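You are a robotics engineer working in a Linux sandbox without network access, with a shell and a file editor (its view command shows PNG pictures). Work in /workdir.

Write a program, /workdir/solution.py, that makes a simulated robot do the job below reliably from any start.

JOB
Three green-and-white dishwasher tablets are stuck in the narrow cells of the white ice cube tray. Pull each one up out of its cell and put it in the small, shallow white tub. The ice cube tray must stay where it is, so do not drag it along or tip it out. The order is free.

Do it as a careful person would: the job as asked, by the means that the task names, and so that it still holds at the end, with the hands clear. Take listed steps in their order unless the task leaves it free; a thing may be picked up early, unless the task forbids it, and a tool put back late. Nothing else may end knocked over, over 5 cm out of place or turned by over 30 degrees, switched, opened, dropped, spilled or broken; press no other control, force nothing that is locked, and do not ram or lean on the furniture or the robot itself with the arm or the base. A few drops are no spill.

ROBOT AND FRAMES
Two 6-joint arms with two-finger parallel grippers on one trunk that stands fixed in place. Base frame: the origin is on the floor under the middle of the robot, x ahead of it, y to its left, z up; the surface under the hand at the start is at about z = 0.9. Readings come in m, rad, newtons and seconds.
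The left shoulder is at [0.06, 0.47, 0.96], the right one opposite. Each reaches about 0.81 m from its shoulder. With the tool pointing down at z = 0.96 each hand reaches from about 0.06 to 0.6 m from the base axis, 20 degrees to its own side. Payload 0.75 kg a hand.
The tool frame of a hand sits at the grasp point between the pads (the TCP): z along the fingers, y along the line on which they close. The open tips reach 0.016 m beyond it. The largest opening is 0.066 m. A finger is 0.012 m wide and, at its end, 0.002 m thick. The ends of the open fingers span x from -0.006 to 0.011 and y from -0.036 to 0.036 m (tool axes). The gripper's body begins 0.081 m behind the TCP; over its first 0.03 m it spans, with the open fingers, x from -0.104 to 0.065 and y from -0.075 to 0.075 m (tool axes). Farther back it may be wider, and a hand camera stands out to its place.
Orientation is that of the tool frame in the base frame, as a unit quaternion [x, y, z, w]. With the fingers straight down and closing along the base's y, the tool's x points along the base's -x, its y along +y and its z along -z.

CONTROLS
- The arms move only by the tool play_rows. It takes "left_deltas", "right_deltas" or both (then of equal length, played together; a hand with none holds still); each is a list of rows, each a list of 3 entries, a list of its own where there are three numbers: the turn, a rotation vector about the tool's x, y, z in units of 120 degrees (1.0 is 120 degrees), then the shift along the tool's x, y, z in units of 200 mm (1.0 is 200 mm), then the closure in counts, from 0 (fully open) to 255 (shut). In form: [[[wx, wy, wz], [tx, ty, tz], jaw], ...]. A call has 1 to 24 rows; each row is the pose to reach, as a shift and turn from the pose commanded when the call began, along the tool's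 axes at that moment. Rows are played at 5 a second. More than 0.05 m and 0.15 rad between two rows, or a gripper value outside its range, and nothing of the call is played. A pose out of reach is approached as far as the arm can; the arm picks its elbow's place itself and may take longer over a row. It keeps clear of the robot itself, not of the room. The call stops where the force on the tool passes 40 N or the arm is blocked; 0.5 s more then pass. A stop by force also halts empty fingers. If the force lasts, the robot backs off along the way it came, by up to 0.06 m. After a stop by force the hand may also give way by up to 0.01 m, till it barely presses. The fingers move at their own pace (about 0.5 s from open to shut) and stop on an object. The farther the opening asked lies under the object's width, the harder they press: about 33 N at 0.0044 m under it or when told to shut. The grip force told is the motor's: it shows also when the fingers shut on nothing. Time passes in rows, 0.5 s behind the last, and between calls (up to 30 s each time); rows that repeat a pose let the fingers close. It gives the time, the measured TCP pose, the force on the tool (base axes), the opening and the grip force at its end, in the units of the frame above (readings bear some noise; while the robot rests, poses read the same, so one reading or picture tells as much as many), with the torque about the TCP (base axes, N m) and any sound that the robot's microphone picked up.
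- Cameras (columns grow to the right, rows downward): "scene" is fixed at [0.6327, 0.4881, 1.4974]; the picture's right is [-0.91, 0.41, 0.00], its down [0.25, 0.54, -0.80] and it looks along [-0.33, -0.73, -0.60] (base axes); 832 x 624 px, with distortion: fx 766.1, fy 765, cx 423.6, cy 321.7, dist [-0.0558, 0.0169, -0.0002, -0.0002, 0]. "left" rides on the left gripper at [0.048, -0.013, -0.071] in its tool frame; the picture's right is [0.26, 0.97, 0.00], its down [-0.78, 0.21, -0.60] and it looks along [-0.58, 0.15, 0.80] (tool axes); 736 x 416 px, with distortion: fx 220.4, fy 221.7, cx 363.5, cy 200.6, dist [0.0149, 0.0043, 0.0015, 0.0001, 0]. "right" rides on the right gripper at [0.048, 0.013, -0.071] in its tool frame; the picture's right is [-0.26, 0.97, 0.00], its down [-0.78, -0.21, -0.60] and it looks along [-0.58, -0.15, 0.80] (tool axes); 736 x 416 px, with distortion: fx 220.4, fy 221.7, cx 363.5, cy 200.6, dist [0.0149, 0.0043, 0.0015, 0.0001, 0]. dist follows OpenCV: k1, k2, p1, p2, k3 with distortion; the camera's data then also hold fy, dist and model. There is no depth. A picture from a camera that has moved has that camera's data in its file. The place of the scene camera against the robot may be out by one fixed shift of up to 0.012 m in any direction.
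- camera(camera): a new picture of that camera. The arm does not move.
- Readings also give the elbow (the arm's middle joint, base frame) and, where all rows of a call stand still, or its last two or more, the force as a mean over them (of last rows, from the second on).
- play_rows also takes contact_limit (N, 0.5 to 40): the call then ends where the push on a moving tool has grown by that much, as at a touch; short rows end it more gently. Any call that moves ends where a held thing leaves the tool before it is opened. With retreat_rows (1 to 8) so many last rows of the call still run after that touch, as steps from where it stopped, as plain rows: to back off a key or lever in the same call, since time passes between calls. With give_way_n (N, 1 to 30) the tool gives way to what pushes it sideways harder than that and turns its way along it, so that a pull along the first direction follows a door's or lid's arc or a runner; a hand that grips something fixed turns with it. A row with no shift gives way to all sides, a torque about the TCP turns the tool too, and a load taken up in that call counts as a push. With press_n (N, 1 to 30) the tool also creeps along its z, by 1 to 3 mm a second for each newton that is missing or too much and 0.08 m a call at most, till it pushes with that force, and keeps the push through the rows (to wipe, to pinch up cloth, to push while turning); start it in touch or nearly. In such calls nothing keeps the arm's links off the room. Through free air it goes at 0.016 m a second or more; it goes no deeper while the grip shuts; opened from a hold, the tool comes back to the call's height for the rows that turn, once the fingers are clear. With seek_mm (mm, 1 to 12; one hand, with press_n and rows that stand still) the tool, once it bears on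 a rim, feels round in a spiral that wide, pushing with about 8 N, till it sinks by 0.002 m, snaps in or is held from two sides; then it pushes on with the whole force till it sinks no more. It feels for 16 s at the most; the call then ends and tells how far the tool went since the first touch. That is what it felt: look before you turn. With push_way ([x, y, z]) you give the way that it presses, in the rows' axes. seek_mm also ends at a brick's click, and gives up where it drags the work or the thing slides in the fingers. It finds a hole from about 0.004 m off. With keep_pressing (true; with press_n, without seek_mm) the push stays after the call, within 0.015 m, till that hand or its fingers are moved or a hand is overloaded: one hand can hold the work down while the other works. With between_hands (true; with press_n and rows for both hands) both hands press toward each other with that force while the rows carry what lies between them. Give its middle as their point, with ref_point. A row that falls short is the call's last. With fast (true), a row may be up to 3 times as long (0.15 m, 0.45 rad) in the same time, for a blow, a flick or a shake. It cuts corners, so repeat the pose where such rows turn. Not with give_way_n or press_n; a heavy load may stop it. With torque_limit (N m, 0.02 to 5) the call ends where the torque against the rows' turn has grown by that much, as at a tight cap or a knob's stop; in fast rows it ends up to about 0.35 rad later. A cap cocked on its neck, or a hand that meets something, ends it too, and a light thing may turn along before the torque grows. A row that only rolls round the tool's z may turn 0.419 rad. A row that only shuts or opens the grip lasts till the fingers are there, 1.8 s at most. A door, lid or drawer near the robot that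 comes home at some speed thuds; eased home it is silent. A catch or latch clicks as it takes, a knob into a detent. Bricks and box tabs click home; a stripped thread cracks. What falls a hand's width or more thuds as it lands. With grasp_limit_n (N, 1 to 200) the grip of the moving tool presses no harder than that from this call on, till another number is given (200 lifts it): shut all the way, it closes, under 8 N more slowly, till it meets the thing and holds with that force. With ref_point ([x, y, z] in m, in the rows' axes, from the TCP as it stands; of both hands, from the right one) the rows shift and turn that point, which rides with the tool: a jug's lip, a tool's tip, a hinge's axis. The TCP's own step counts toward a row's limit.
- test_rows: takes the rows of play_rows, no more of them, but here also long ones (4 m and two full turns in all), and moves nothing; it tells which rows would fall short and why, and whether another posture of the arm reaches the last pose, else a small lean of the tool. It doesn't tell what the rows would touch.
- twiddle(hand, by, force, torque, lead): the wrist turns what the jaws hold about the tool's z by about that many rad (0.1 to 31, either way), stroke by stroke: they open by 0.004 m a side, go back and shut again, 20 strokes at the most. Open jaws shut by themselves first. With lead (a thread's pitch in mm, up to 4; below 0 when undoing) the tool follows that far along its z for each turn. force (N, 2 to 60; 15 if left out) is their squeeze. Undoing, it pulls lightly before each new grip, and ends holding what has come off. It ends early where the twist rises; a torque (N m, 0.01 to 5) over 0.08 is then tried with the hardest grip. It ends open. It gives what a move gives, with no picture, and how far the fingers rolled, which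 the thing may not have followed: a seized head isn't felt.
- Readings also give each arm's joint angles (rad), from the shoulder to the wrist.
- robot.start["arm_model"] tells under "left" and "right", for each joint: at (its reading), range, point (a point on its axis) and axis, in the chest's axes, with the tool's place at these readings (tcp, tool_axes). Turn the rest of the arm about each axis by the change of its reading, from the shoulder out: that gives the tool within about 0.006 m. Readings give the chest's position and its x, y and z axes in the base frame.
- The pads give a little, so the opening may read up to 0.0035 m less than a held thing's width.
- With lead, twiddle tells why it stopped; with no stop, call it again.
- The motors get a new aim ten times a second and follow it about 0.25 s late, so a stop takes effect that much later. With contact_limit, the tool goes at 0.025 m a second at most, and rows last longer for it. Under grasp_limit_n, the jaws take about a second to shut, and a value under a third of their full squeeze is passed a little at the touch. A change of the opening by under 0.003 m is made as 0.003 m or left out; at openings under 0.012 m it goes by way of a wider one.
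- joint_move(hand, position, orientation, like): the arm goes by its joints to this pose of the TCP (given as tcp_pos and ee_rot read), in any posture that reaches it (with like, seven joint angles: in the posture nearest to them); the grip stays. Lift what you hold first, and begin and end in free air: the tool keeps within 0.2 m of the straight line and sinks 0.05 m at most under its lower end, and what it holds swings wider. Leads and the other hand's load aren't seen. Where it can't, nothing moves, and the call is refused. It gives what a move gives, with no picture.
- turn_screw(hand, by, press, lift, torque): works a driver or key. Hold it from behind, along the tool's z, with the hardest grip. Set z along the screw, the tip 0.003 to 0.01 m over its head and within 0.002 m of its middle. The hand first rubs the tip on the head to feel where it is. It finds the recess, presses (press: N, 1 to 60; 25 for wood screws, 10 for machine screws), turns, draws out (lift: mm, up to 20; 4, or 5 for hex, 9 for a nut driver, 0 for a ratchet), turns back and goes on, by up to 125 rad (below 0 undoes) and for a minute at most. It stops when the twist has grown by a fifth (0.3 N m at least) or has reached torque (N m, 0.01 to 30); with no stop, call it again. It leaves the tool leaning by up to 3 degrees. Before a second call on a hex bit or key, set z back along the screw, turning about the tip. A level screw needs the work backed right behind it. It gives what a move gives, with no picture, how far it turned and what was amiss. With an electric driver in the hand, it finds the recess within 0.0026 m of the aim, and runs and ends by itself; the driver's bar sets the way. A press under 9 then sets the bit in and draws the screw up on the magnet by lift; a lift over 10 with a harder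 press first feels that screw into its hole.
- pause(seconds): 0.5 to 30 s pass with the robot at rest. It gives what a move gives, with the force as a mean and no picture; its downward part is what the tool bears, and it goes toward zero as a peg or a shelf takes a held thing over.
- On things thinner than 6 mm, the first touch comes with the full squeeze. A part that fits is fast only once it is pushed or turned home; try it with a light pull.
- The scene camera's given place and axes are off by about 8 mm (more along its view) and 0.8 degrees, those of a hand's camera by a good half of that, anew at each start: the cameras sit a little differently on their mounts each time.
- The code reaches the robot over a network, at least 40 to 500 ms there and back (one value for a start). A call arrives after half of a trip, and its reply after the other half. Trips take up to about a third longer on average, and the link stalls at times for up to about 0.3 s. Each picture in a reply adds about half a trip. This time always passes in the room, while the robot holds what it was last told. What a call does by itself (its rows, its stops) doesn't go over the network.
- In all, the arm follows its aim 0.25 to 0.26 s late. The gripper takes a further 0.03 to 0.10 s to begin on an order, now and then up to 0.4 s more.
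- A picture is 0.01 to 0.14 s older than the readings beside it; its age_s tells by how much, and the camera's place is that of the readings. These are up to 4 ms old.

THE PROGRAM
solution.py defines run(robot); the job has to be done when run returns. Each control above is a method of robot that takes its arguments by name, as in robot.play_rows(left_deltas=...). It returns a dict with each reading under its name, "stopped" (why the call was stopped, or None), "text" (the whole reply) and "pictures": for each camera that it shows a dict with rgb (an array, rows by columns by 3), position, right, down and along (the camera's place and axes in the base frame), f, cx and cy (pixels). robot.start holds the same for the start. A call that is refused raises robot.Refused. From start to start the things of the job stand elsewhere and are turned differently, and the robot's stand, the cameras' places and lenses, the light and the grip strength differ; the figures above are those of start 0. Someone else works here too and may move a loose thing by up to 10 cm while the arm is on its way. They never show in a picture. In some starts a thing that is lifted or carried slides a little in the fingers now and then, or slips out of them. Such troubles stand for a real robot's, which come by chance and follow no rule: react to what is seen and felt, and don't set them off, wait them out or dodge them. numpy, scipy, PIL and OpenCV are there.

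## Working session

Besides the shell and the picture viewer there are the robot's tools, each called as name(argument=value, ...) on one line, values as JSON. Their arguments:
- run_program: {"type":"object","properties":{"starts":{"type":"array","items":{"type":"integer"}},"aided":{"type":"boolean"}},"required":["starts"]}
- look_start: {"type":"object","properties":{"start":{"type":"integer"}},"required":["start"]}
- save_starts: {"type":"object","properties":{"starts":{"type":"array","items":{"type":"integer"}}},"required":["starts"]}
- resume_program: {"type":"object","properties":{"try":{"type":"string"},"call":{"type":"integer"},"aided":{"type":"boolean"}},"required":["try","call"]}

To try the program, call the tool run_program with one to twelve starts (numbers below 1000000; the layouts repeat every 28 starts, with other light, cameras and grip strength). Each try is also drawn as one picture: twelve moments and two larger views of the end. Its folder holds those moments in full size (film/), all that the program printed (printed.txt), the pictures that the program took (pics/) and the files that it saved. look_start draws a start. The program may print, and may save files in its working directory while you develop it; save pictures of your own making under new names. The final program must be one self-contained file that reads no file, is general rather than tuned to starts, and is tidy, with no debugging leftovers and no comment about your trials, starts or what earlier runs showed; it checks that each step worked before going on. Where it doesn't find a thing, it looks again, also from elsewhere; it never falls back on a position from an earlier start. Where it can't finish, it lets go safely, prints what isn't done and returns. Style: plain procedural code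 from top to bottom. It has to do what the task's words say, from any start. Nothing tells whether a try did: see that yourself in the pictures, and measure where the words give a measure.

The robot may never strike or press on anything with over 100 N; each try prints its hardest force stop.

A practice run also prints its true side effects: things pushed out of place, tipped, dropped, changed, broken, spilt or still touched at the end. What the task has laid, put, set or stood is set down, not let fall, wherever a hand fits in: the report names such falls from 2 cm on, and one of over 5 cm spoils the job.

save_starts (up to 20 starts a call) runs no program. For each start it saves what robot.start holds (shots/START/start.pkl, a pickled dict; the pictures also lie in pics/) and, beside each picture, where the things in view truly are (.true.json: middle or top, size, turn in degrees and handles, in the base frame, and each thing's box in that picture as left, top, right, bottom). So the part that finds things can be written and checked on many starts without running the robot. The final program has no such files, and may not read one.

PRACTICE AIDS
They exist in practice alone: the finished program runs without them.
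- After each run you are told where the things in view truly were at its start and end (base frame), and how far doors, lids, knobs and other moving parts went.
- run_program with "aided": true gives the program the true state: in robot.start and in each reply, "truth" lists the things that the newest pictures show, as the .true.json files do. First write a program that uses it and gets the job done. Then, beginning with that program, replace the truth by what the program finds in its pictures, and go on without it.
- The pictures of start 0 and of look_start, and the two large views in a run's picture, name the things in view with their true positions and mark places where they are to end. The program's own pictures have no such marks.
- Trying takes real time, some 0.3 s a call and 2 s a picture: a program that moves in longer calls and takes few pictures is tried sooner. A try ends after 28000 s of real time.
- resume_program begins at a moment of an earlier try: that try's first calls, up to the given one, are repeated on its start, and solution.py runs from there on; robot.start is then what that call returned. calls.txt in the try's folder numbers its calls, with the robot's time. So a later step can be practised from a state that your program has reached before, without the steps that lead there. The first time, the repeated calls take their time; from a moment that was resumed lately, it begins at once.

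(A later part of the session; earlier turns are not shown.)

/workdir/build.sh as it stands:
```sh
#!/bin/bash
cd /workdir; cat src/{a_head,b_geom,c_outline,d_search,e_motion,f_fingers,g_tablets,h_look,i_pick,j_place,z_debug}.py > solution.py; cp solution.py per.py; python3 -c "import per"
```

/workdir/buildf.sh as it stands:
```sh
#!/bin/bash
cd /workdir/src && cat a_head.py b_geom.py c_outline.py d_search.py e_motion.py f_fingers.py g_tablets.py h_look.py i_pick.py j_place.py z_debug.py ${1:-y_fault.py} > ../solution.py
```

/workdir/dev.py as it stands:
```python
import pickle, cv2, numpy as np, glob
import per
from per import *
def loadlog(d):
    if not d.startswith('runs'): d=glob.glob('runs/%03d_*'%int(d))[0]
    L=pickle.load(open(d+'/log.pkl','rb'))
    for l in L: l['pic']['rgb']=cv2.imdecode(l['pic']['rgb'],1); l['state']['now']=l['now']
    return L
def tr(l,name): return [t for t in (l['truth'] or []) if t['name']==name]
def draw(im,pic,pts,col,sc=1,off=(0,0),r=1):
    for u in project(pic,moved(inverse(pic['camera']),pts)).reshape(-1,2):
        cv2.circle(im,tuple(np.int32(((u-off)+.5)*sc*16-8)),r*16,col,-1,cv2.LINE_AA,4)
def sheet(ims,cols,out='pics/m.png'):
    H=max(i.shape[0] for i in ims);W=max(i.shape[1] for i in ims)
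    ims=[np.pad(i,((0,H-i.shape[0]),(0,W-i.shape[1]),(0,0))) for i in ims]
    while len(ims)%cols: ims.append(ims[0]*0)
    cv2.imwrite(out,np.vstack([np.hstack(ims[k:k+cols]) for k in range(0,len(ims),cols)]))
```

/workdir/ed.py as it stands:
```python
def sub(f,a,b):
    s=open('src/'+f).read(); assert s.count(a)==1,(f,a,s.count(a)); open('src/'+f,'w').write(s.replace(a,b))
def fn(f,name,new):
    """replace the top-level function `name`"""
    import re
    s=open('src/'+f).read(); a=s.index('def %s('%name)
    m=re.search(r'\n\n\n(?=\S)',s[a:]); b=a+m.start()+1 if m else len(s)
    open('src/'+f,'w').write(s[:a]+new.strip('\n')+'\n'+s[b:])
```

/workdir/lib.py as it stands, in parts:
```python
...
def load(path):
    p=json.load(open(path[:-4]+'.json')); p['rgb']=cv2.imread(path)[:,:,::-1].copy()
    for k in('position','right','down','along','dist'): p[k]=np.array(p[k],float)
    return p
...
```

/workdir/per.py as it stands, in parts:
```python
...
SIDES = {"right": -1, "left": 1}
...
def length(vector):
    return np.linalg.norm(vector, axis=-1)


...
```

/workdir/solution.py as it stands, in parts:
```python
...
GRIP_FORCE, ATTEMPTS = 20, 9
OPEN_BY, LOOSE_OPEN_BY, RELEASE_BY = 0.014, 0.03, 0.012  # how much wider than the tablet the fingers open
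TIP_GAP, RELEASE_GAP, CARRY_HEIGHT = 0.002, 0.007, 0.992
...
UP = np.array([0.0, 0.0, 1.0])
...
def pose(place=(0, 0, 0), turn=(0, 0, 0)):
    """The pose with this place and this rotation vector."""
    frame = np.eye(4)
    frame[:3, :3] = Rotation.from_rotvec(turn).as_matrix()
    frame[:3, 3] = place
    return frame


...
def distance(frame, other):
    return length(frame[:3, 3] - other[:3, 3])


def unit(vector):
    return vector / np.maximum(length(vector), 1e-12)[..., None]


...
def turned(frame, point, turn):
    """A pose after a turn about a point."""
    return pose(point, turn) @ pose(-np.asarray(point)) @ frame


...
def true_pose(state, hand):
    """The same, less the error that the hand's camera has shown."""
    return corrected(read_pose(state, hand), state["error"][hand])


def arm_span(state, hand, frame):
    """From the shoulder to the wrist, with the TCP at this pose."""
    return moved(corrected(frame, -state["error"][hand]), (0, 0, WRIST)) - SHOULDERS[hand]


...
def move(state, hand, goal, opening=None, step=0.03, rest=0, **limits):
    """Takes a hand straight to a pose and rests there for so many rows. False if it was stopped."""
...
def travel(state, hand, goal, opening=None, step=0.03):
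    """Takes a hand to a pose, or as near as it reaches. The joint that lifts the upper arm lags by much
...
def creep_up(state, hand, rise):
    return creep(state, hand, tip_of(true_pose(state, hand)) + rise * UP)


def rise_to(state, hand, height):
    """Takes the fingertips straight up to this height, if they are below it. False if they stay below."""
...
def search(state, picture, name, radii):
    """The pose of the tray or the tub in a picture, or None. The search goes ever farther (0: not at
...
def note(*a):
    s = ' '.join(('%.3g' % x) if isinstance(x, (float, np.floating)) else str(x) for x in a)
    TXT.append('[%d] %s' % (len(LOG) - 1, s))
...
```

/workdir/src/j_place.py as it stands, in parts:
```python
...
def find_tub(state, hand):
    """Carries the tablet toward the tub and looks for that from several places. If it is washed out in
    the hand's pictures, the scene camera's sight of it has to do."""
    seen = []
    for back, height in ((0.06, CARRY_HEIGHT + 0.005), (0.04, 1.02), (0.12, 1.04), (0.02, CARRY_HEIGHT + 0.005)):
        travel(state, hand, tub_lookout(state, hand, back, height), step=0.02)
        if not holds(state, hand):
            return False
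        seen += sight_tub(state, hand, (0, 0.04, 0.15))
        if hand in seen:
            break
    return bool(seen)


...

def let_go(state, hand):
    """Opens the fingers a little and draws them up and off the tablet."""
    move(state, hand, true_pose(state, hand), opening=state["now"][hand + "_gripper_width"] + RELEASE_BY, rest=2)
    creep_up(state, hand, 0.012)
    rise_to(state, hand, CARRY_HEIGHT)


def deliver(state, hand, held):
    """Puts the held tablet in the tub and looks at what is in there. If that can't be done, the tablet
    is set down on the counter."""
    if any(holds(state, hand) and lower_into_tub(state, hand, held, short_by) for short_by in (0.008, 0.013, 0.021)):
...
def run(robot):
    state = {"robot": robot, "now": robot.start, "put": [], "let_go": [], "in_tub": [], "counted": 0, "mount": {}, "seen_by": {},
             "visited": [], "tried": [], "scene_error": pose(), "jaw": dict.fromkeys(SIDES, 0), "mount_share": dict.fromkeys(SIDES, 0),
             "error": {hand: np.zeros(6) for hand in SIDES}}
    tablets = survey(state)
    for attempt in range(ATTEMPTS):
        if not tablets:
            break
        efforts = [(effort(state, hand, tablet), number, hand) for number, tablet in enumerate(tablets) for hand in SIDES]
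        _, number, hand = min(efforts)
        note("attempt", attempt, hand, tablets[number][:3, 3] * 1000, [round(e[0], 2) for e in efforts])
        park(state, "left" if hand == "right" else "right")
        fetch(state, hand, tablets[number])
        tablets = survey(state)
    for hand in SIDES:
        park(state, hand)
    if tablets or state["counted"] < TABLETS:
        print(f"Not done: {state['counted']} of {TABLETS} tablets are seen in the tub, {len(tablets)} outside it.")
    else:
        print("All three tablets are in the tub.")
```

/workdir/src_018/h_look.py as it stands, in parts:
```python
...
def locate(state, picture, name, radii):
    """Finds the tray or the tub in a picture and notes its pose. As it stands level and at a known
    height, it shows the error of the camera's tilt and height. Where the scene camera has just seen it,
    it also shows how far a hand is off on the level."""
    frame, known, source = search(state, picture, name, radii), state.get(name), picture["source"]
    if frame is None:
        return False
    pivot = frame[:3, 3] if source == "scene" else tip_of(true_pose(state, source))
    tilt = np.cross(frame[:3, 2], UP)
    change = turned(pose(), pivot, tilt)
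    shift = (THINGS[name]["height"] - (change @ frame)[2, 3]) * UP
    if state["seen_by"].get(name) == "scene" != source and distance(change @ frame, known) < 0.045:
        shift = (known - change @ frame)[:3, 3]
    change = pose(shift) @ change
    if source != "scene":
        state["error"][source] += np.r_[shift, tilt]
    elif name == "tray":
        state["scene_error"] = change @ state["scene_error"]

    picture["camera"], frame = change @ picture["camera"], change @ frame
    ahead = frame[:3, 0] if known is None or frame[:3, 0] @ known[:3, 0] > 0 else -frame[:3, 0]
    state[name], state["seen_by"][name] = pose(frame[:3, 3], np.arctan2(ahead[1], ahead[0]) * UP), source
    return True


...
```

View /workdir/pics/m.png

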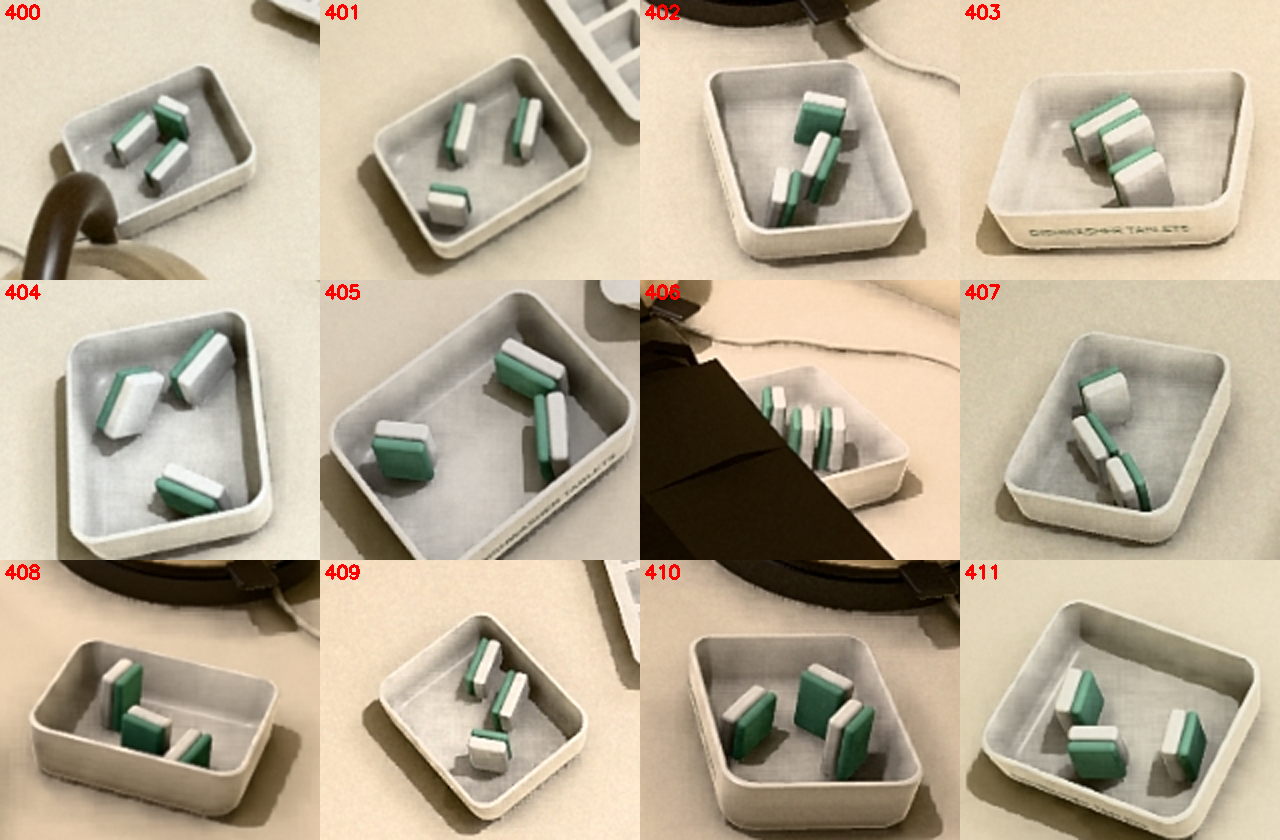

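```bash
cd /workdir && python3 - <<'EOF'
from ed import *
fn('j_place.py','let_go','''
def let_go(state, hand):
    """Opens the fingers a little and draws them off the tablet: up, and then also a little back, as the
    arm would else be stretched so far that its friction reads as a force."""
    move(state, hand, true_pose(state, hand), opening=state["now"][hand + "_gripper_width"] + RELEASE_BY, rest=2)
    creep_up(state, hand, 0.012)
    here = true_pose(state, hand)
    travel(state, hand, pose(0.04 * UP - 0.014 * unit(arm_span(state, hand, here) * (1, 1, 0))) @ here, step=0.01)
    rise_to(state, hand, CARRY_HEIGHT)
''')
sub('j_place.py','((0.06, CARRY_HEIGHT + 0.005), (0.04, 1.02), (0.12, 1.04), (0.02, CARRY_HEIGHT + 0.005))','((0.06, CARRY_HEIGHT - 0.005), (0.04, 1.02), (0.12, 1.04), (0.02, CARRY_HEIGHT))')
EOF
./build.sh
cat > release.py <<'EOF'
"""build solution.py without the development notes"""
import re
parts='a_head b_geom c_outline d_search e_motion f_fingers g_tablets h_look i_pick j_place'.split()
s=''.join(open('src/%s.py'%p).read() for p in parts)
s=''.join(l for l in s.splitlines(True) if not re.search(r'\bnote\(|^\s+info = |"dbg"',l))
s=s.replace('for attempt in range(ATTEMPTS)','for _ in range(ATTEMPTS)')
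open('solution.py','w').write(s);compile(s,'solution.py','exec');print(len(s.splitlines()),'lines, longest',max(map(len,s.splitlines())))
EOF
```

```text
(no output)
```

run_program(starts=[406,408,294,296,412,413,414,415], aided=true)

```text
start 406: the program ran to its end; ended at 218 s after 229 calls; force stops 0; side effects: none; picture: runs/022_start406/film.png
truly, at the start (base frame, m): dishwasher tablet middle [0.276, -0.156, 0.922], turned -13.0 degrees; tablet tub middle [0.59, -0.039, 0.917], turned 69.0 degrees; dishwasher tablet middle [0.344, -0.15, 0.922], turned -5.0 degrees; dishwasher tablet middle [0.414, -0.141, 0.922], turned -5.0 degrees; ice cube tray middle [0.347, -0.131, 0.916], turned 7.0 degrees; hob power key middle [0.304, -0.47, 0.906], slid to -0.0 (shut 0.0, open 0.002); egg cup middle [0.37, 0.2, 0.931], turned -90.0 degrees; hob minus key middle [0.304, -0.51, 0.906], slid to -0.0 (shut 0.0, open 0.002); hob plus key middle [0.304, -0.55, 0.906], slid to -0.0 (shut 0.0, open 0.002); saucepan lid middle [0.685, -0.385, 1.021], turned -115.0 degrees; hob one zone key middle [0.304, -0.61, 0.906], slid to -0.0 (shut 0.0, open 0.002); saucepan middle [0.65, -0.46, 0.955], turned -115.0 degrees; hob two zone key middle [0.304, -0.65, 0.906], slid to -0.0 (shut 0.0, open 0.002); hob three zone key middle [0.304, -0.69, 0.906], slid to -0.0 (shut 0.0, open 0.002); kettle lid middle [0.628, 0.234, 1.078], turned -104.0 degrees; kettle switch middle [0.64, 0.116, 0.938], turned to -0.0 degrees (shut 0.0, open 14.0)
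truly, at the end (base frame, m): dishwasher tablet middle [0.575, -0.047, 0.922], turned -60.0 degrees; tablet tub middle [0.59, -0.039, 0.917], turned 69.0 degrees; dishwasher tablet middle [0.572, -0.024, 0.917], turned -140.0 degrees; dishwasher tablet middle [0.605, -0.053, 0.922], turned -58.0 degrees; ice cube tray middle [0.347, -0.133, 0.916], turned 7.0 degrees; egg cup middle [0.37, 0.2, 0.931], turned -90.0 degrees; cream dishwasher programme dial middle [0.257, 0.255, 0.739], turned to 90.0 degrees (shut 0.0, open 135.0); cream dishwasher start button middle [0.264, 0.361, 0.741], slid to -0.0 (shut 0.0, open 0.002)
truly, parts that move: hob power key slides from 0 (shut) to 2 (open) mm: -0 at the start, -0 to -0 on the way, -0 at the end; hob minus key slides from 0 (shut) to 2 (open) mm: -0 at the start, -0 to -0 on the way, -0 at the end; hob plus key slides from 0 (shut) to 2 (open) mm: -0 at the start, -0 to -0 on the way, -0 at the end; hob one zone key slides from 0 (shut) to 2 (open) mm: -0 at the start, -0 to -0 on the way, -0 at the end; hob two zone key slides from 0 (shut) to 2 (open) mm: -0 at the start, -0 to -0 on the way, -0 at the end; hob three zone key slides from 0 (shut) to 2 (open) mm: -0 at the start, -0 to -0 on the way, -0 at the end; kettle switch turns from 0 (shut) to 14 (open) degrees: -0 at the start, -0 to -0 on the way, -0 at the end; cream dishwasher programme dial turns from 0 (shut) to 135 (open) degrees: 90 at the start, 90 to 90 on the way, 90 at the end
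All three tablets are in the tub.
pics 39 attempts 3 stops 0 cpu 24

start 408: the program ran to its end; ended at 223 s after 236 calls; force stops 0; side effects: none; picture: runs/022_start408/film.png
truly, at the start (base frame, m): dishwasher tablet middle [0.353, -0.141, 0.922], turned 47.0 degrees; tablet tub middle [0.548, 0.039, 0.917], turned 149.0 degrees; dishwasher tablet middle [0.373, -0.074, 0.922], turned 47.0 degrees; dishwasher tablet middle [0.395, -0.006, 0.922], turned 44.0 degrees; ice cube tray middle [0.358, -0.063, 0.916], turned 73.0 degrees; egg cup middle [0.37, 0.25, 0.931], turned -90.0 degrees; hob power key middle [0.304, -0.42, 0.906], slid to -0.0 (shut 0.0, open 0.002); kettle lid middle [0.628, 0.284, 1.078], turned -104.0 degrees; hob minus key middle [0.304, -0.46, 0.906], slid to -0.0 (shut 0.0, open 0.002); kettle switch middle [0.64, 0.166, 0.938], turned to -0.0 degrees (shut 0.0, open 14.0); kettle middle [0.631, 0.294, 1.039], turned -104.0 degrees; cream dishwasher programme dial middle [0.257, 0.305, 0.739], turned to 90.0 degrees (shut 0.0, open 135.0); hob plus key middle [0.304, -0.5, 0.906], slid to -0.0 (shut 0.0, open 0.002)
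truly, at the end (base frame, m): dishwasher tablet middle [0.564, 0.005, 0.917], turned -132.0 degrees; tablet tub middle [0.548, 0.039, 0.917], turned 149.0 degrees; dishwasher tablet middle [0.509, 0.046, 0.917], turned -133.0 degrees; dishwasher tablet middle [0.54, 0.018, 0.922], turned 33.0 degrees; ice cube tray middle [0.358, -0.064, 0.916], turned 73.0 degrees; egg cup middle [0.37, 0.25, 0.931], turned -90.0 degrees; hob power key middle [0.304, -0.42, 0.906], slid to -0.0 (shut 0.0, open 0.002); cream dishwasher programme dial middle [0.257, 0.305, 0.739], turned to 90.0 degrees (shut 0.0, open 135.0)
truly, parts that move: hob power key slides from 0 (shut) to 2 (open) mm: -0 at the start, -0 to -0 on the way, -0 at the end; hob minus key slides from 0 (shut) to 2 (open) mm: -0 at the start, -0 to -0 on the way, -0 at the end; kettle switch turns from 0 (shut) to 14 (open) degrees: -0 at the start, -0 to -0 on the way, -0 at the end; cream dishwasher programme dial turns from 0 (shut) to 135 (open) degrees: 90 at the start, 90 to 90 on the way, 90 at the end; hob plus key slides from 0 (shut) to 2 (open) mm: -0 at the start, -0 to -0 on the way, -0 at the end; hob one zone key slides from 0 (shut) to 2 (open) mm: -0 at the start, -0 to -0 on the way, -0 at the end; top narrow drawer slides from 0 (shut) to 400 (open) mm: 0 at the start, 0 to 0 on the way, 0 at the end; second narrow drawer slides from 0 (shut) to 400 (open) mm: 0 at the start, 0 to 0 on the way, 0 at the end
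All three tablets are in the tub.
pics 39 attempts 3 stops 0 cpu 22

start 294: the program ran to its end; ended at 255 s after 229 calls; force stops 0; side effects: none; picture: runs/022_start294/film.png
truly, at the start (base frame, m): dishwasher tablet middle [0.276, -0.156, 0.922], turned -13.0 degrees; tablet tub middle [0.59, -0.039, 0.917], turned 69.0 degrees; dishwasher tablet middle [0.344, -0.15, 0.922], turned -5.0 degrees; dishwasher tablet middle [0.414, -0.141, 0.922], turned -5.0 degrees; ice cube tray middle [0.347, -0.131, 0.916], turned 7.0 degrees; egg cup middle [0.37, 0.2, 0.931], turned -90.0 degrees; hob power key middle [0.304, -0.47, 0.906], slid to -0.0 (shut 0.0, open 0.002); hob minus key middle [0.304, -0.51, 0.906], slid to -0.0 (shut 0.0, open 0.002); hob plus key middle [0.304, -0.55, 0.906], slid to -0.0 (shut 0.0, open 0.002); kettle lid middle [0.628, 0.234, 1.078], turned -104.0 degrees; kettle switch middle [0.64, 0.116, 0.938], turned to -0.0 degrees (shut 0.0, open 14.0); kettle middle [0.631, 0.244, 1.039], turned -104.0 degrees; cream dishwasher programme dial middle [0.257, 0.255, 0.739], turned to 90.0 degrees (shut 0.0, open 135.0); hob one zone key middle [0.304, -0.61, 0.906], slid to -0.0 (shut 0.0, open 0.002); top narrow drawer middle [0.487, -0.084, 0.739], slid to 0.0 (shut 0.0, open 0.4); kettle base middle [0.628, 0.234, 0.911], turned -104.0 degrees
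truly, at the end (base frame, m): dishwasher tablet middle [0.591, -0.04, 0.922], turned -80.0 degrees; tablet tub middle [0.59, -0.039, 0.917], turned 69.0 degrees; dishwasher tablet middle [0.571, -0.029, 0.917], turned -140.0 degrees; dishwasher tablet middle [0.603, -0.055, 0.922], turned -53.0 degrees; ice cube tray middle [0.344, -0.135, 0.916], turned 7.0 degrees; egg cup middle [0.37, 0.2, 0.931], turned -90.0 degrees; hob power key middle [0.304, -0.47, 0.906], slid to -0.0 (shut 0.0, open 0.002); hob minus key middle [0.304, -0.51, 0.906], slid to -0.0 (shut 0.0, open 0.002); cream dishwasher programme dial middle [0.257, 0.255, 0.739], turned to 90.0 degrees (shut 0.0, open 135.0); hob plus key middle [0.304, -0.55, 0.906], slid to -0.0 (shut 0.0, open 0.002)
truly, parts that move: hob power key slides from 0 (shut) to 2 (open) mm: -0 at the start, -0 to -0 on the way, -0 at the end; hob minus key slides from 0 (shut) to 2 (open) mm: -0 at the start, -0 to -0 on the way, -0 at the end; hob plus key slides from 0 (shut) to 2 (open) mm: -0 at the start, -0 to -0 on the way, -0 at the end; kettle switch turns from 0 (shut) to 14 (open) degrees: -0 at the start, -0 to -0 on the way, -0 at the end; cream dishwasher programme dial turns from 0 (shut) to 135 (open) degrees: 90 at the start, 90 to 90 on the way, 90 at the end; hob one zone key slides from 0 (shut) to 2 (open) mm: -0 at the start, -0 to -0 on the way, -0 at the end; top narrow drawer slides from 0 (shut) to 400 (open) mm: 0 at the start, 0 to 0 on the way, 0 at the end; second narrow drawer slides from 0 (shut) to 400 (open) mm: 0 at the start, 0 to 0 on the way, 0 at the end
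All three tablets are in the tub.
pics 39 attempts 3 stops 0 cpu 18

start 296: the program ran to its end; ended at 225 s after 237 calls; force stops 0; side effects: none; picture: runs/022_start296/film.png
truly, at the start (base frame, m): dishwasher tablet middle [0.353, -0.141, 0.922], turned 47.0 degrees; tablet tub middle [0.548, 0.039, 0.917], turned 149.0 degrees; dishwasher tablet middle [0.373, -0.074, 0.922], turned 47.0 degrees; dishwasher tablet middle [0.395, -0.006, 0.922], turned 44.0 degrees; ice cube tray middle [0.358, -0.063, 0.916], turned 73.0 degrees; egg cup middle [0.37, 0.25, 0.931], turned -90.0 degrees; hob power key middle [0.304, -0.42, 0.906], slid to -0.0 (shut 0.0, open 0.002); hob minus key middle [0.304, -0.46, 0.906], slid to -0.0 (shut 0.0, open 0.002); kettle lid middle [0.628, 0.284, 1.078], turned -104.0 degrees; kettle switch middle [0.64, 0.166, 0.938], turned to -0.0 degrees (shut 0.0, open 14.0); kettle middle [0.63, 0.294, 1.039], turned -104.0 degrees; hob plus key middle [0.304, -0.5, 0.906], slid to -0.0 (shut 0.0, open 0.002); cream dishwasher programme dial middle [0.257, 0.305, 0.739], turned to 90.0 degrees (shut 0.0, open 135.0)
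truly, at the end (base frame, m): dishwasher tablet middle [0.554, 0.005, 0.917], turned -132.0 degrees; tablet tub middle [0.548, 0.039, 0.917], turned 149.0 degrees; dishwasher tablet middle [0.504, 0.035, 0.917], turned -130.0 degrees; dishwasher tablet middle [0.53, 0.019, 0.911], turned -120.0 degrees; ice cube tray middle [0.357, -0.064, 0.916], turned 73.0 degrees; egg cup middle [0.37, 0.25, 0.931], turned -90.0 degrees; cream dishwasher programme dial middle [0.257, 0.305, 0.739], turned to 90.0 degrees (shut 0.0, open 135.0)
truly, parts that move: hob power key slides from 0 (shut) to 2 (open) mm: -0 at the start, -0 to -0 on the way, -0 at the end; hob minus key slides from 0 (shut) to 2 (open) mm: -0 at the start, -0 to -0 on the way, -0 at the end; kettle switch turns from 0 (shut) to 14 (open) degrees: -0 at the start, -0 to -0 on the way, -0 at the end; hob plus key slides from 0 (shut) to 2 (open) mm: -0 at the start, -0 to -0 on the way, -0 at the end; cream dishwasher programme dial turns from 0 (shut) to 135 (open) degrees: 90 at the start, 90 to 90 on the way, 90 at the end; hob one zone key slides from 0 (shut) to 2 (open) mm: -0 at the start, -0 to -0 on the way, -0 at the end; top narrow drawer slides from 0 (shut) to 400 (open) mm: 0 at the start, 0 to 0 on the way, 0 at the end; second narrow drawer slides from 0 (shut) to 400 (open) mm: 0 at the start, 0 to 0 on the way, 0 at the end
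All three tablets are in the tub.
pics 39 attempts 3 stops 0 cpu 21

start 412: the program ran to its end; ended at 230 s after 253 calls; force stops 0; side effects: none; picture: runs/022_start412/film.png
truly, at the start (base frame, m): dishwasher tablet middle [0.423, -0.103, 0.922], turned 80.0 degrees; tablet tub middle [0.572, -0.024, 0.917], turned 172.0 degrees; dishwasher tablet middle [0.404, -0.035, 0.922], turned 80.0 degrees; dishwasher tablet middle [0.385, 0.033, 0.922], turned 77.0 degrees; ice cube tray middle [0.385, -0.035, 0.916], turned 106.0 degrees; egg cup middle [0.37, 0.3, 0.931], turned -90.0 degrees; hob power key middle [0.304, -0.37, 0.906], slid to -0.0 (shut 0.0, open 0.002); hob minus key middle [0.304, -0.41, 0.906], slid to -0.0 (shut 0.0, open 0.002); hob plus key middle [0.304, -0.45, 0.906], slid to -0.0 (shut 0.0, open 0.002); kettle lid middle [0.628, 0.334, 1.078], turned -104.0 degrees; kettle switch middle [0.64, 0.216, 0.938], turned to -0.0 degrees (shut 0.0, open 14.0); kettle middle [0.63, 0.344, 1.039], turned -104.0 degrees; hob one zone key middle [0.304, -0.51, 0.906], slid to -0.0 (shut 0.0, open 0.002)
truly, at the end (base frame, m): dishwasher tablet middle [0.58, -0.047, 0.917], turned -143.0 degrees; tablet tub middle [0.572, -0.024, 0.917], turned 172.0 degrees; dishwasher tablet middle [0.563, 0.004, 0.922], turned 133.0 degrees; dishwasher tablet middle [0.55, -0.032, 0.922], turned 134.0 degrees; ice cube tray middle [0.383, -0.029, 0.916], turned 106.0 degrees; egg cup middle [0.37, 0.3, 0.931], turned -90.0 degrees; hob power key middle [0.304, -0.37, 0.906], slid to -0.0 (shut 0.0, open 0.002); hob minus key middle [0.304, -0.41, 0.906], slid to -0.0 (shut 0.0, open 0.002); hob plus key middle [0.304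, -0.45, 0.906], slid to -0.0 (shut 0.0, open 0.002); cream dishwasher programme dial middle [0.257, 0.355, 0.739], turned to 90.0 degrees (shut 0.0, open 135.0); hob one zone key middle [0.304, -0.51, 0.906], slid to -0.0 (shut 0.0, open 0.002)
truly, parts that move: hob power key slides from 0 (shut) to 2 (open) mm: -0 at the start, -0 to -0 on the way, -0 at the end; hob minus key slides from 0 (shut) to 2 (open) mm: -0 at the start, -0 to -0 on the way, -0 at the end; hob plus key slides from 0 (shut) to 2 (open) mm: -0 at the start, -0 to -0 on the way, -0 at the end; kettle switch turns from 0 (shut) to 14 (open) degrees: -0 at the start, -0 to -0 on the way, -0 at the end; hob one zone key slides from 0 (shut) to 2 (open) mm: -0 at the start, -0 to -0 on the way, -0 at the end; hob two zone key slides from 0 (shut) to 2 (open) mm: -0 at the start, -0 to -0 on the way, -0 at the end; cream dishwasher programme dial turns from 0 (shut) to 135 (open) degrees: 90 at the start, 90 to 90 on the way, 90 at the end; top narrow drawer slides from 0 (shut) to 400 (open) mm: 0 at the start, 0 to 0 on the way, 0 at the end
All three tablets are in the tub.
pics 39 attempts 3 stops 0 cpu 19

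start 413: the program ran to its end; ended at 249 s after 236 calls; force stops 0; side effects: none; picture: runs/022_start413/film.png
truly, at the start (base frame, m): dishwasher tablet middle [0.389, -0.004, 0.922], turned -115.0 degrees; tablet tub middle [0.552, 0.028, 0.917], turned 3.0 degrees; dishwasher tablet middle [0.39, -0.074, 0.922], turned -115.0 degrees; dishwasher tablet middle [0.391, -0.145, 0.922], turned -118.0 degrees; ice cube tray middle [0.408, -0.079, 0.916], turned -89.0 degrees; egg cup middle [0.37, 0.25, 0.931], turned -90.0 degrees; hob power key middle [0.304, -0.42, 0.906], slid to -0.0 (shut 0.0, open 0.002); hob minus key middle [0.304, -0.46, 0.906], slid to -0.0 (shut 0.0, open 0.002); kettle lid middle [0.628, 0.284, 1.078], turned -104.0 degrees; kettle switch middle [0.64, 0.166, 0.938], turned to -0.0 degrees (shut 0.0, open 14.0); kettle middle [0.63, 0.294, 1.039], turned -104.0 degrees; hob plus key middle [0.304, -0.5, 0.906], slid to -0.0 (shut 0.0, open 0.002); top narrow drawer middle [0.487, -0.034, 0.739], slid to 0.0 (shut 0.0, open 0.4)
truly, at the end (base frame, m): dishwasher tablet middle [0.571, 0.029, 0.922], turned -44.0 degrees; tablet tub middle [0.552, 0.028, 0.917], turned 3.0 degrees; dishwasher tablet middle [0.514, 0.027, 0.917], turned -132.0 degrees; dishwasher tablet middle [0.548, 0.028, 0.922], turned -73.0 degrees; ice cube tray middle [0.406, -0.081, 0.916], turned -89.0 degrees; egg cup middle [0.37, 0.25, 0.931], turned -90.0 degrees; hob power key middle [0.304, -0.42, 0.906], slid to -0.0 (shut 0.0, open 0.002); hob minus key middle [0.304, -0.46, 0.906], slid to -0.0 (shut 0.0, open 0.002); hob plus key middle [0.304, -0.5, 0.906], slid to -0.0 (shut 0.0, open 0.002); cream dishwasher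 programme dial middle [0.257, 0.305, 0.739], turned to 90.0 degrees (shut 0.0, open 135.0); hob one zone key middle [0.304, -0.56, 0.906], slid to -0.0 (shut 0.0, open 0.002)
truly, parts that move: hob power key slides from 0 (shut) to 2 (open) mm: -0 at the start, -0 to -0 on the way, -0 at the end; hob minus key slides from 0 (shut) to 2 (open) mm: -0 at the start, -0 to -0 on the way, -0 at the end; kettle switch turns from 0 (shut) to 14 (open) degrees: -0 at the start, -0 to -0 on the way, -0 at the end; hob plus key slides from 0 (shut) to 2 (open) mm: -0 at the start, -0 to -0 on the way, -0 at the end; top narrow drawer slides from 0 (shut) to 400 (open) mm: 0 at the start, 0 to 0 on the way, 0 at the end; hob one zone key slides from 0 (shut) to 2 (open) mm: -0 at the start, -0 to -0 on the way, -0 at the end; cream dishwasher programme dial turns from 0 (shut) to 135 (open) degrees: 90 at the start, 90 to 90 on the way, 90 at the end; cream dishwasher start button slides from 0 (shut) to 2 (open) mm: -0 at the start, -0 to -0 on the way, -0 at the end
All three tablets are in the tub.
pics 38 attempts 3 stops 0 cpu 20

start 414: the program ran to its end; ended at 225 s after 228 calls; force stops 0; side effects: none; picture: runs/022_start414/film.png
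truly, at the start (base frame, m): dishwasher tablet middle [0.364, -0.122, 0.922], turned 45.0 degrees; tablet tub middle [0.549, -0.022, 0.917], turned 13.0 degrees; dishwasher tablet middle [0.387, -0.056, 0.922], turned 45.0 degrees; dishwasher tablet middle [0.411, 0.011, 0.922], turned 42.0 degrees; ice cube tray middle [0.372, -0.045, 0.916], turned 71.0 degrees; egg cup middle [0.37, 0.2, 0.931], turned -90.0 degrees; kettle lid middle [0.628, 0.234, 1.078], turned -104.0 degrees; kettle middle [0.631, 0.244, 1.039], turned -104.0 degrees; hob power key middle [0.304, -0.47, 0.906], slid to -0.0 (shut 0.0, open 0.002); kettle switch middle [0.64, 0.116, 0.938], turned to -0.0 degrees (shut 0.0, open 14.0); cream dishwasher programme dial middle [0.257, 0.255, 0.739], turned to 90.0 degrees (shut 0.0, open 135.0); hob minus key middle [0.304, -0.51, 0.906], slid to -0.0 (shut 0.0, open 0.002); kettle base middle [0.628, 0.234, 0.911], turned -104.0 degrees; top narrow drawer middle [0.487, -0.084, 0.739], slid to 0.0 (shut 0.0, open 0.4)
truly, at the end (base frame, m): dishwasher tablet middle [0.577, -0.024, 0.922], turned 137.0 degrees; tablet tub middle [0.549, -0.022, 0.917], turned 13.0 degrees; dishwasher tablet middle [0.528, -0.007, 0.922], turned 136.0 degrees; dishwasher tablet middle [0.534, -0.049, 0.922], turned 38.0 degrees; ice cube tray middle [0.372, -0.044, 0.916], turned 71.0 degrees; egg cup middle [0.37, 0.2, 0.931], turned -90.0 degrees; cream dishwasher programme dial middle [0.257, 0.255, 0.739], turned to 90.0 degrees (shut 0.0, open 135.0); hob minus key middle [0.304, -0.51, 0.906], slid to -0.0 (shut 0.0, open 0.002); hob plus key middle [0.304, -0.55, 0.906], slid to -0.0 (shut 0.0, open 0.002)
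truly, parts that move: hob power key slides from 0 (shut) to 2 (open) mm: -0 at the start, -0 to -0 on the way, -0 at the end; kettle switch turns from 0 (shut) to 14 (open) degrees: -0 at the start, -0 to -0 on the way, -0 at the end; cream dishwasher programme dial turns from 0 (shut) to 135 (open) degrees: 90 at the start, 90 to 90 on the way, 90 at the end; hob minus key slides from 0 (shut) to 2 (open) mm: -0 at the start, -0 to -0 on the way, -0 at the end; top narrow drawer slides from 0 (shut) to 400 (open) mm: 0 at the start, 0 to 0 on the way, 0 at the end; hob plus key slides from 0 (shut) to 2 (open) mm: -0 at the start, -0 to -0 on the way, -0 at the end; cream dishwasher start button slides from 0 (shut) to 2 (open) mm: -0 at the start, -0 to -0 on the way, -0 at the end; second narrow drawer slides from 0 (shut) to 400 (open) mm: 0 at the start, 0 to 0 on the way, 0 at the end
All three tablets are in the tub.
pics 39 attempts 3 stops 0 cpu 24

start 415: the program ran to its end; ended at 264 s after 261 calls; force stops 0; side effects: none; picture: runs/022_start415/film.png
truly, at the start (base frame, m): dishwasher tablet middle [0.445, 0.029, 0.922], turned 163.0 degrees; tablet tub middle [0.603, 0.023, 0.917], turned -84.0 degrees; dishwasher tablet middle [0.375, 0.025, 0.922], turned 168.0 degrees; dishwasher tablet middle [0.305, 0.022, 0.922], turned 163.0 degrees; ice cube tray middle [0.371, 0.007, 0.916], turned -178.0 degrees; egg cup middle [0.37, 0.25, 0.931], turned -90.0 degrees; kettle lid middle [0.628, 0.284, 1.078], turned -104.0 degrees; hob power key middle [0.304, -0.42, 0.906], slid to -0.0 (shut 0.0, open 0.002); kettle middle [0.63, 0.294, 1.039], turned -104.0 degrees; kettle switch middle [0.64, 0.166, 0.938], turned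 to -0.0 degrees (shut 0.0, open 14.0); cream dishwasher programme dial middle [0.257, 0.305, 0.739], turned to 90.0 degrees (shut 0.0, open 135.0); top narrow drawer middle [0.487, -0.034, 0.739], slid to 0.0 (shut 0.0, open 0.4); hob minus key middle [0.304, -0.46, 0.906], slid to -0.0 (shut 0.0, open 0.002); kettle base middle [0.628, 0.284, 0.911], turned -104.0 degrees
truly, at the end (base frame, m): dishwasher tablet middle [0.596, 0.027, 0.922], turned -142.0 degrees; tablet tub middle [0.603, 0.023, 0.917], turned -84.0 degrees; dishwasher tablet middle [0.603, 0.002, 0.922], turned 134.0 degrees; dishwasher tablet middle [0.597, 0.06, 0.917], turned 137.0 degrees; ice cube tray middle [0.368, 0.007, 0.916], turned -177.0 degrees; egg cup middle [0.37, 0.25, 0.931], turned -90.0 degrees; hob power key middle [0.304, -0.42, 0.906], slid to -0.0 (shut 0.0, open 0.002); hob minus key middle [0.304, -0.46, 0.906], slid to -0.0 (shut 0.0, open 0.002); cream dishwasher programme dial middle [0.257, 0.305, 0.739], turned to 90.0 degrees (shut 0.0, open 135.0); hob plus key middle [0.304, -0.5, 0.906], slid to -0.0 (shut 0.0, open 0.002); hob one zone key middle [0.304, -0.56, 0.906], slid to -0.0 (shut 0.0, open 0.002)
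truly, parts that move: hob power key slides from 0 (shut) to 2 (open) mm: -0 at the start, -0 to -0 on the way, -0 at the end; kettle switch turns from 0 (shut) to 14 (open) degrees: -0 at the start, -0 to -0 on the way, -0 at the end; cream dishwasher programme dial turns from 0 (shut) to 135 (open) degrees: 90 at the start, 90 to 90 on the way, 90 at the end; top narrow drawer slides from 0 (shut) to 400 (open) mm: 0 at the start, 0 to 0 on the way, 0 at the end; hob minus key slides from 0 (shut) to 2 (open) mm: -0 at the start, -0 to -0 on the way, -0 at the end; hob plus key slides from 0 (shut) to 2 (open) mm: -0 at the start, -0 to -0 on the way, -0 at the end; hob one zone key slides from 0 (shut) to 2 (open) mm: -0 at the start, -0 to -0 on the way, -0 at the end; second narrow drawer slides from 0 (shut) to 400 (open) mm: 0 at the start, 0 to 0 on the way, 0 at the end
All three tablets are in the tub.
pics 42 attempts 3 stops 0 cpu 21
```

```bash
cd /workdir && python3 - <<'EOF'
from dev import *
v=[]
for d in sorted(glob.glob('runs/01[6-9]*')+glob.glob('runs/02[0-2]*')):
    L=pickle.load(open(d+'/log.pkl','rb'))
    v.append(max(length(l['state']['error'][h][:2]) for l in L for h in SIDES))
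print(np.sort(1000*np.array(v)).round())
EOF
```

```text
[ 5.  5.  6.  6.  7.  7.  8.  9.  9.  9. 10. 10. 10. 10. 12. 12. 12. 12. 12. 12. 13. 13. 13. 13. 13. 13. 13. 14. 14. 15. 15. 15. 15. 15. 16. 16. 17. 17. 19. 20. 21. 21. 22. 22. 23. 24. 24. 27. 28.
 31. 33. 34.]
```

```bash
cd /workdir && python3 - <<'EOF'
from ed import *
sub('h_look.py','''    if state["seen_by"].get(name) == "scene" != source and distance(change @ frame, known) < 0.045:
        shift = (known - change @ frame)[:3, 3]
''','''    if state["seen_by"].get(name) == "scene" != source:
        offset = (known - change @ frame)[:3, 3]
        if length((state["error"][source][:3] + offset)[:2]) < 0.05:  # else the thing has been moved since
            shift = offset
''')
EOF
cat > src/y_moved.py <<'EOF'


# ---- development: the belief is shifted, as if the thing had been moved
FAULT = {"hover": 0, "close": 0, "release": 0, "rng": None}
def _jolt(state, name):
    if FAULT["rng"] is None: FAULT["rng"] = np.random.default_rng(int(abs(state["robot"].start["left_tcp_pos"][0]) * 1e4))
    g = FAULT["rng"]; old = state[name]
    while True:
        a, r, t = g.uniform(0, 6.283), g.uniform(0.03, 0.1), g.uniform(-0.35, 0.35)
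        ch = pose((r * np.cos(a), r * np.sin(a), 0)) @ turned(pose(), old[:3, 3], t * UP); p = (ch @ old)[:3, 3]
        if (0.3 < p[0] < 0.44 if name == "tray" else 0.5 < p[0] < 0.6) and abs(p[1]) < (0.14 if name == "tray" else 0.07): break
    state[name] = ch @ old; note("FAULT", name, 1000 * r, np.degrees(t)); return ch
_hover, _close, _release = hover, close_in, best_release
def hover(state, hand, tablet):
    FAULT["hover"] += 1
    if FAULT["hover"] == 1: tablet = _jolt(state, "tray") @ tablet
    return _hover(state, hand, tablet)
def close_in(state, hand, tablet):
    FAULT["close"] += 1
    if FAULT["close"] == 2: tablet = _jolt(state, "tray") @ tablet
    return _close(state, hand, tablet)
def best_release(state, hand, held, in_tub):
    FAULT["release"] += 1
    if FAULT["release"] in (1, 4): _jolt(state, "tub")
    return _release(state, hand, held, in_tub)
EOF
./build.sh; ./buildf.sh y_moved.py; tail -3 solution.py
```

```text
    FAULT["release"] += 1
    if FAULT["release"] in (1, 4): _jolt(state, "tub")
    return _release(state, hand, held, in_tub)
```

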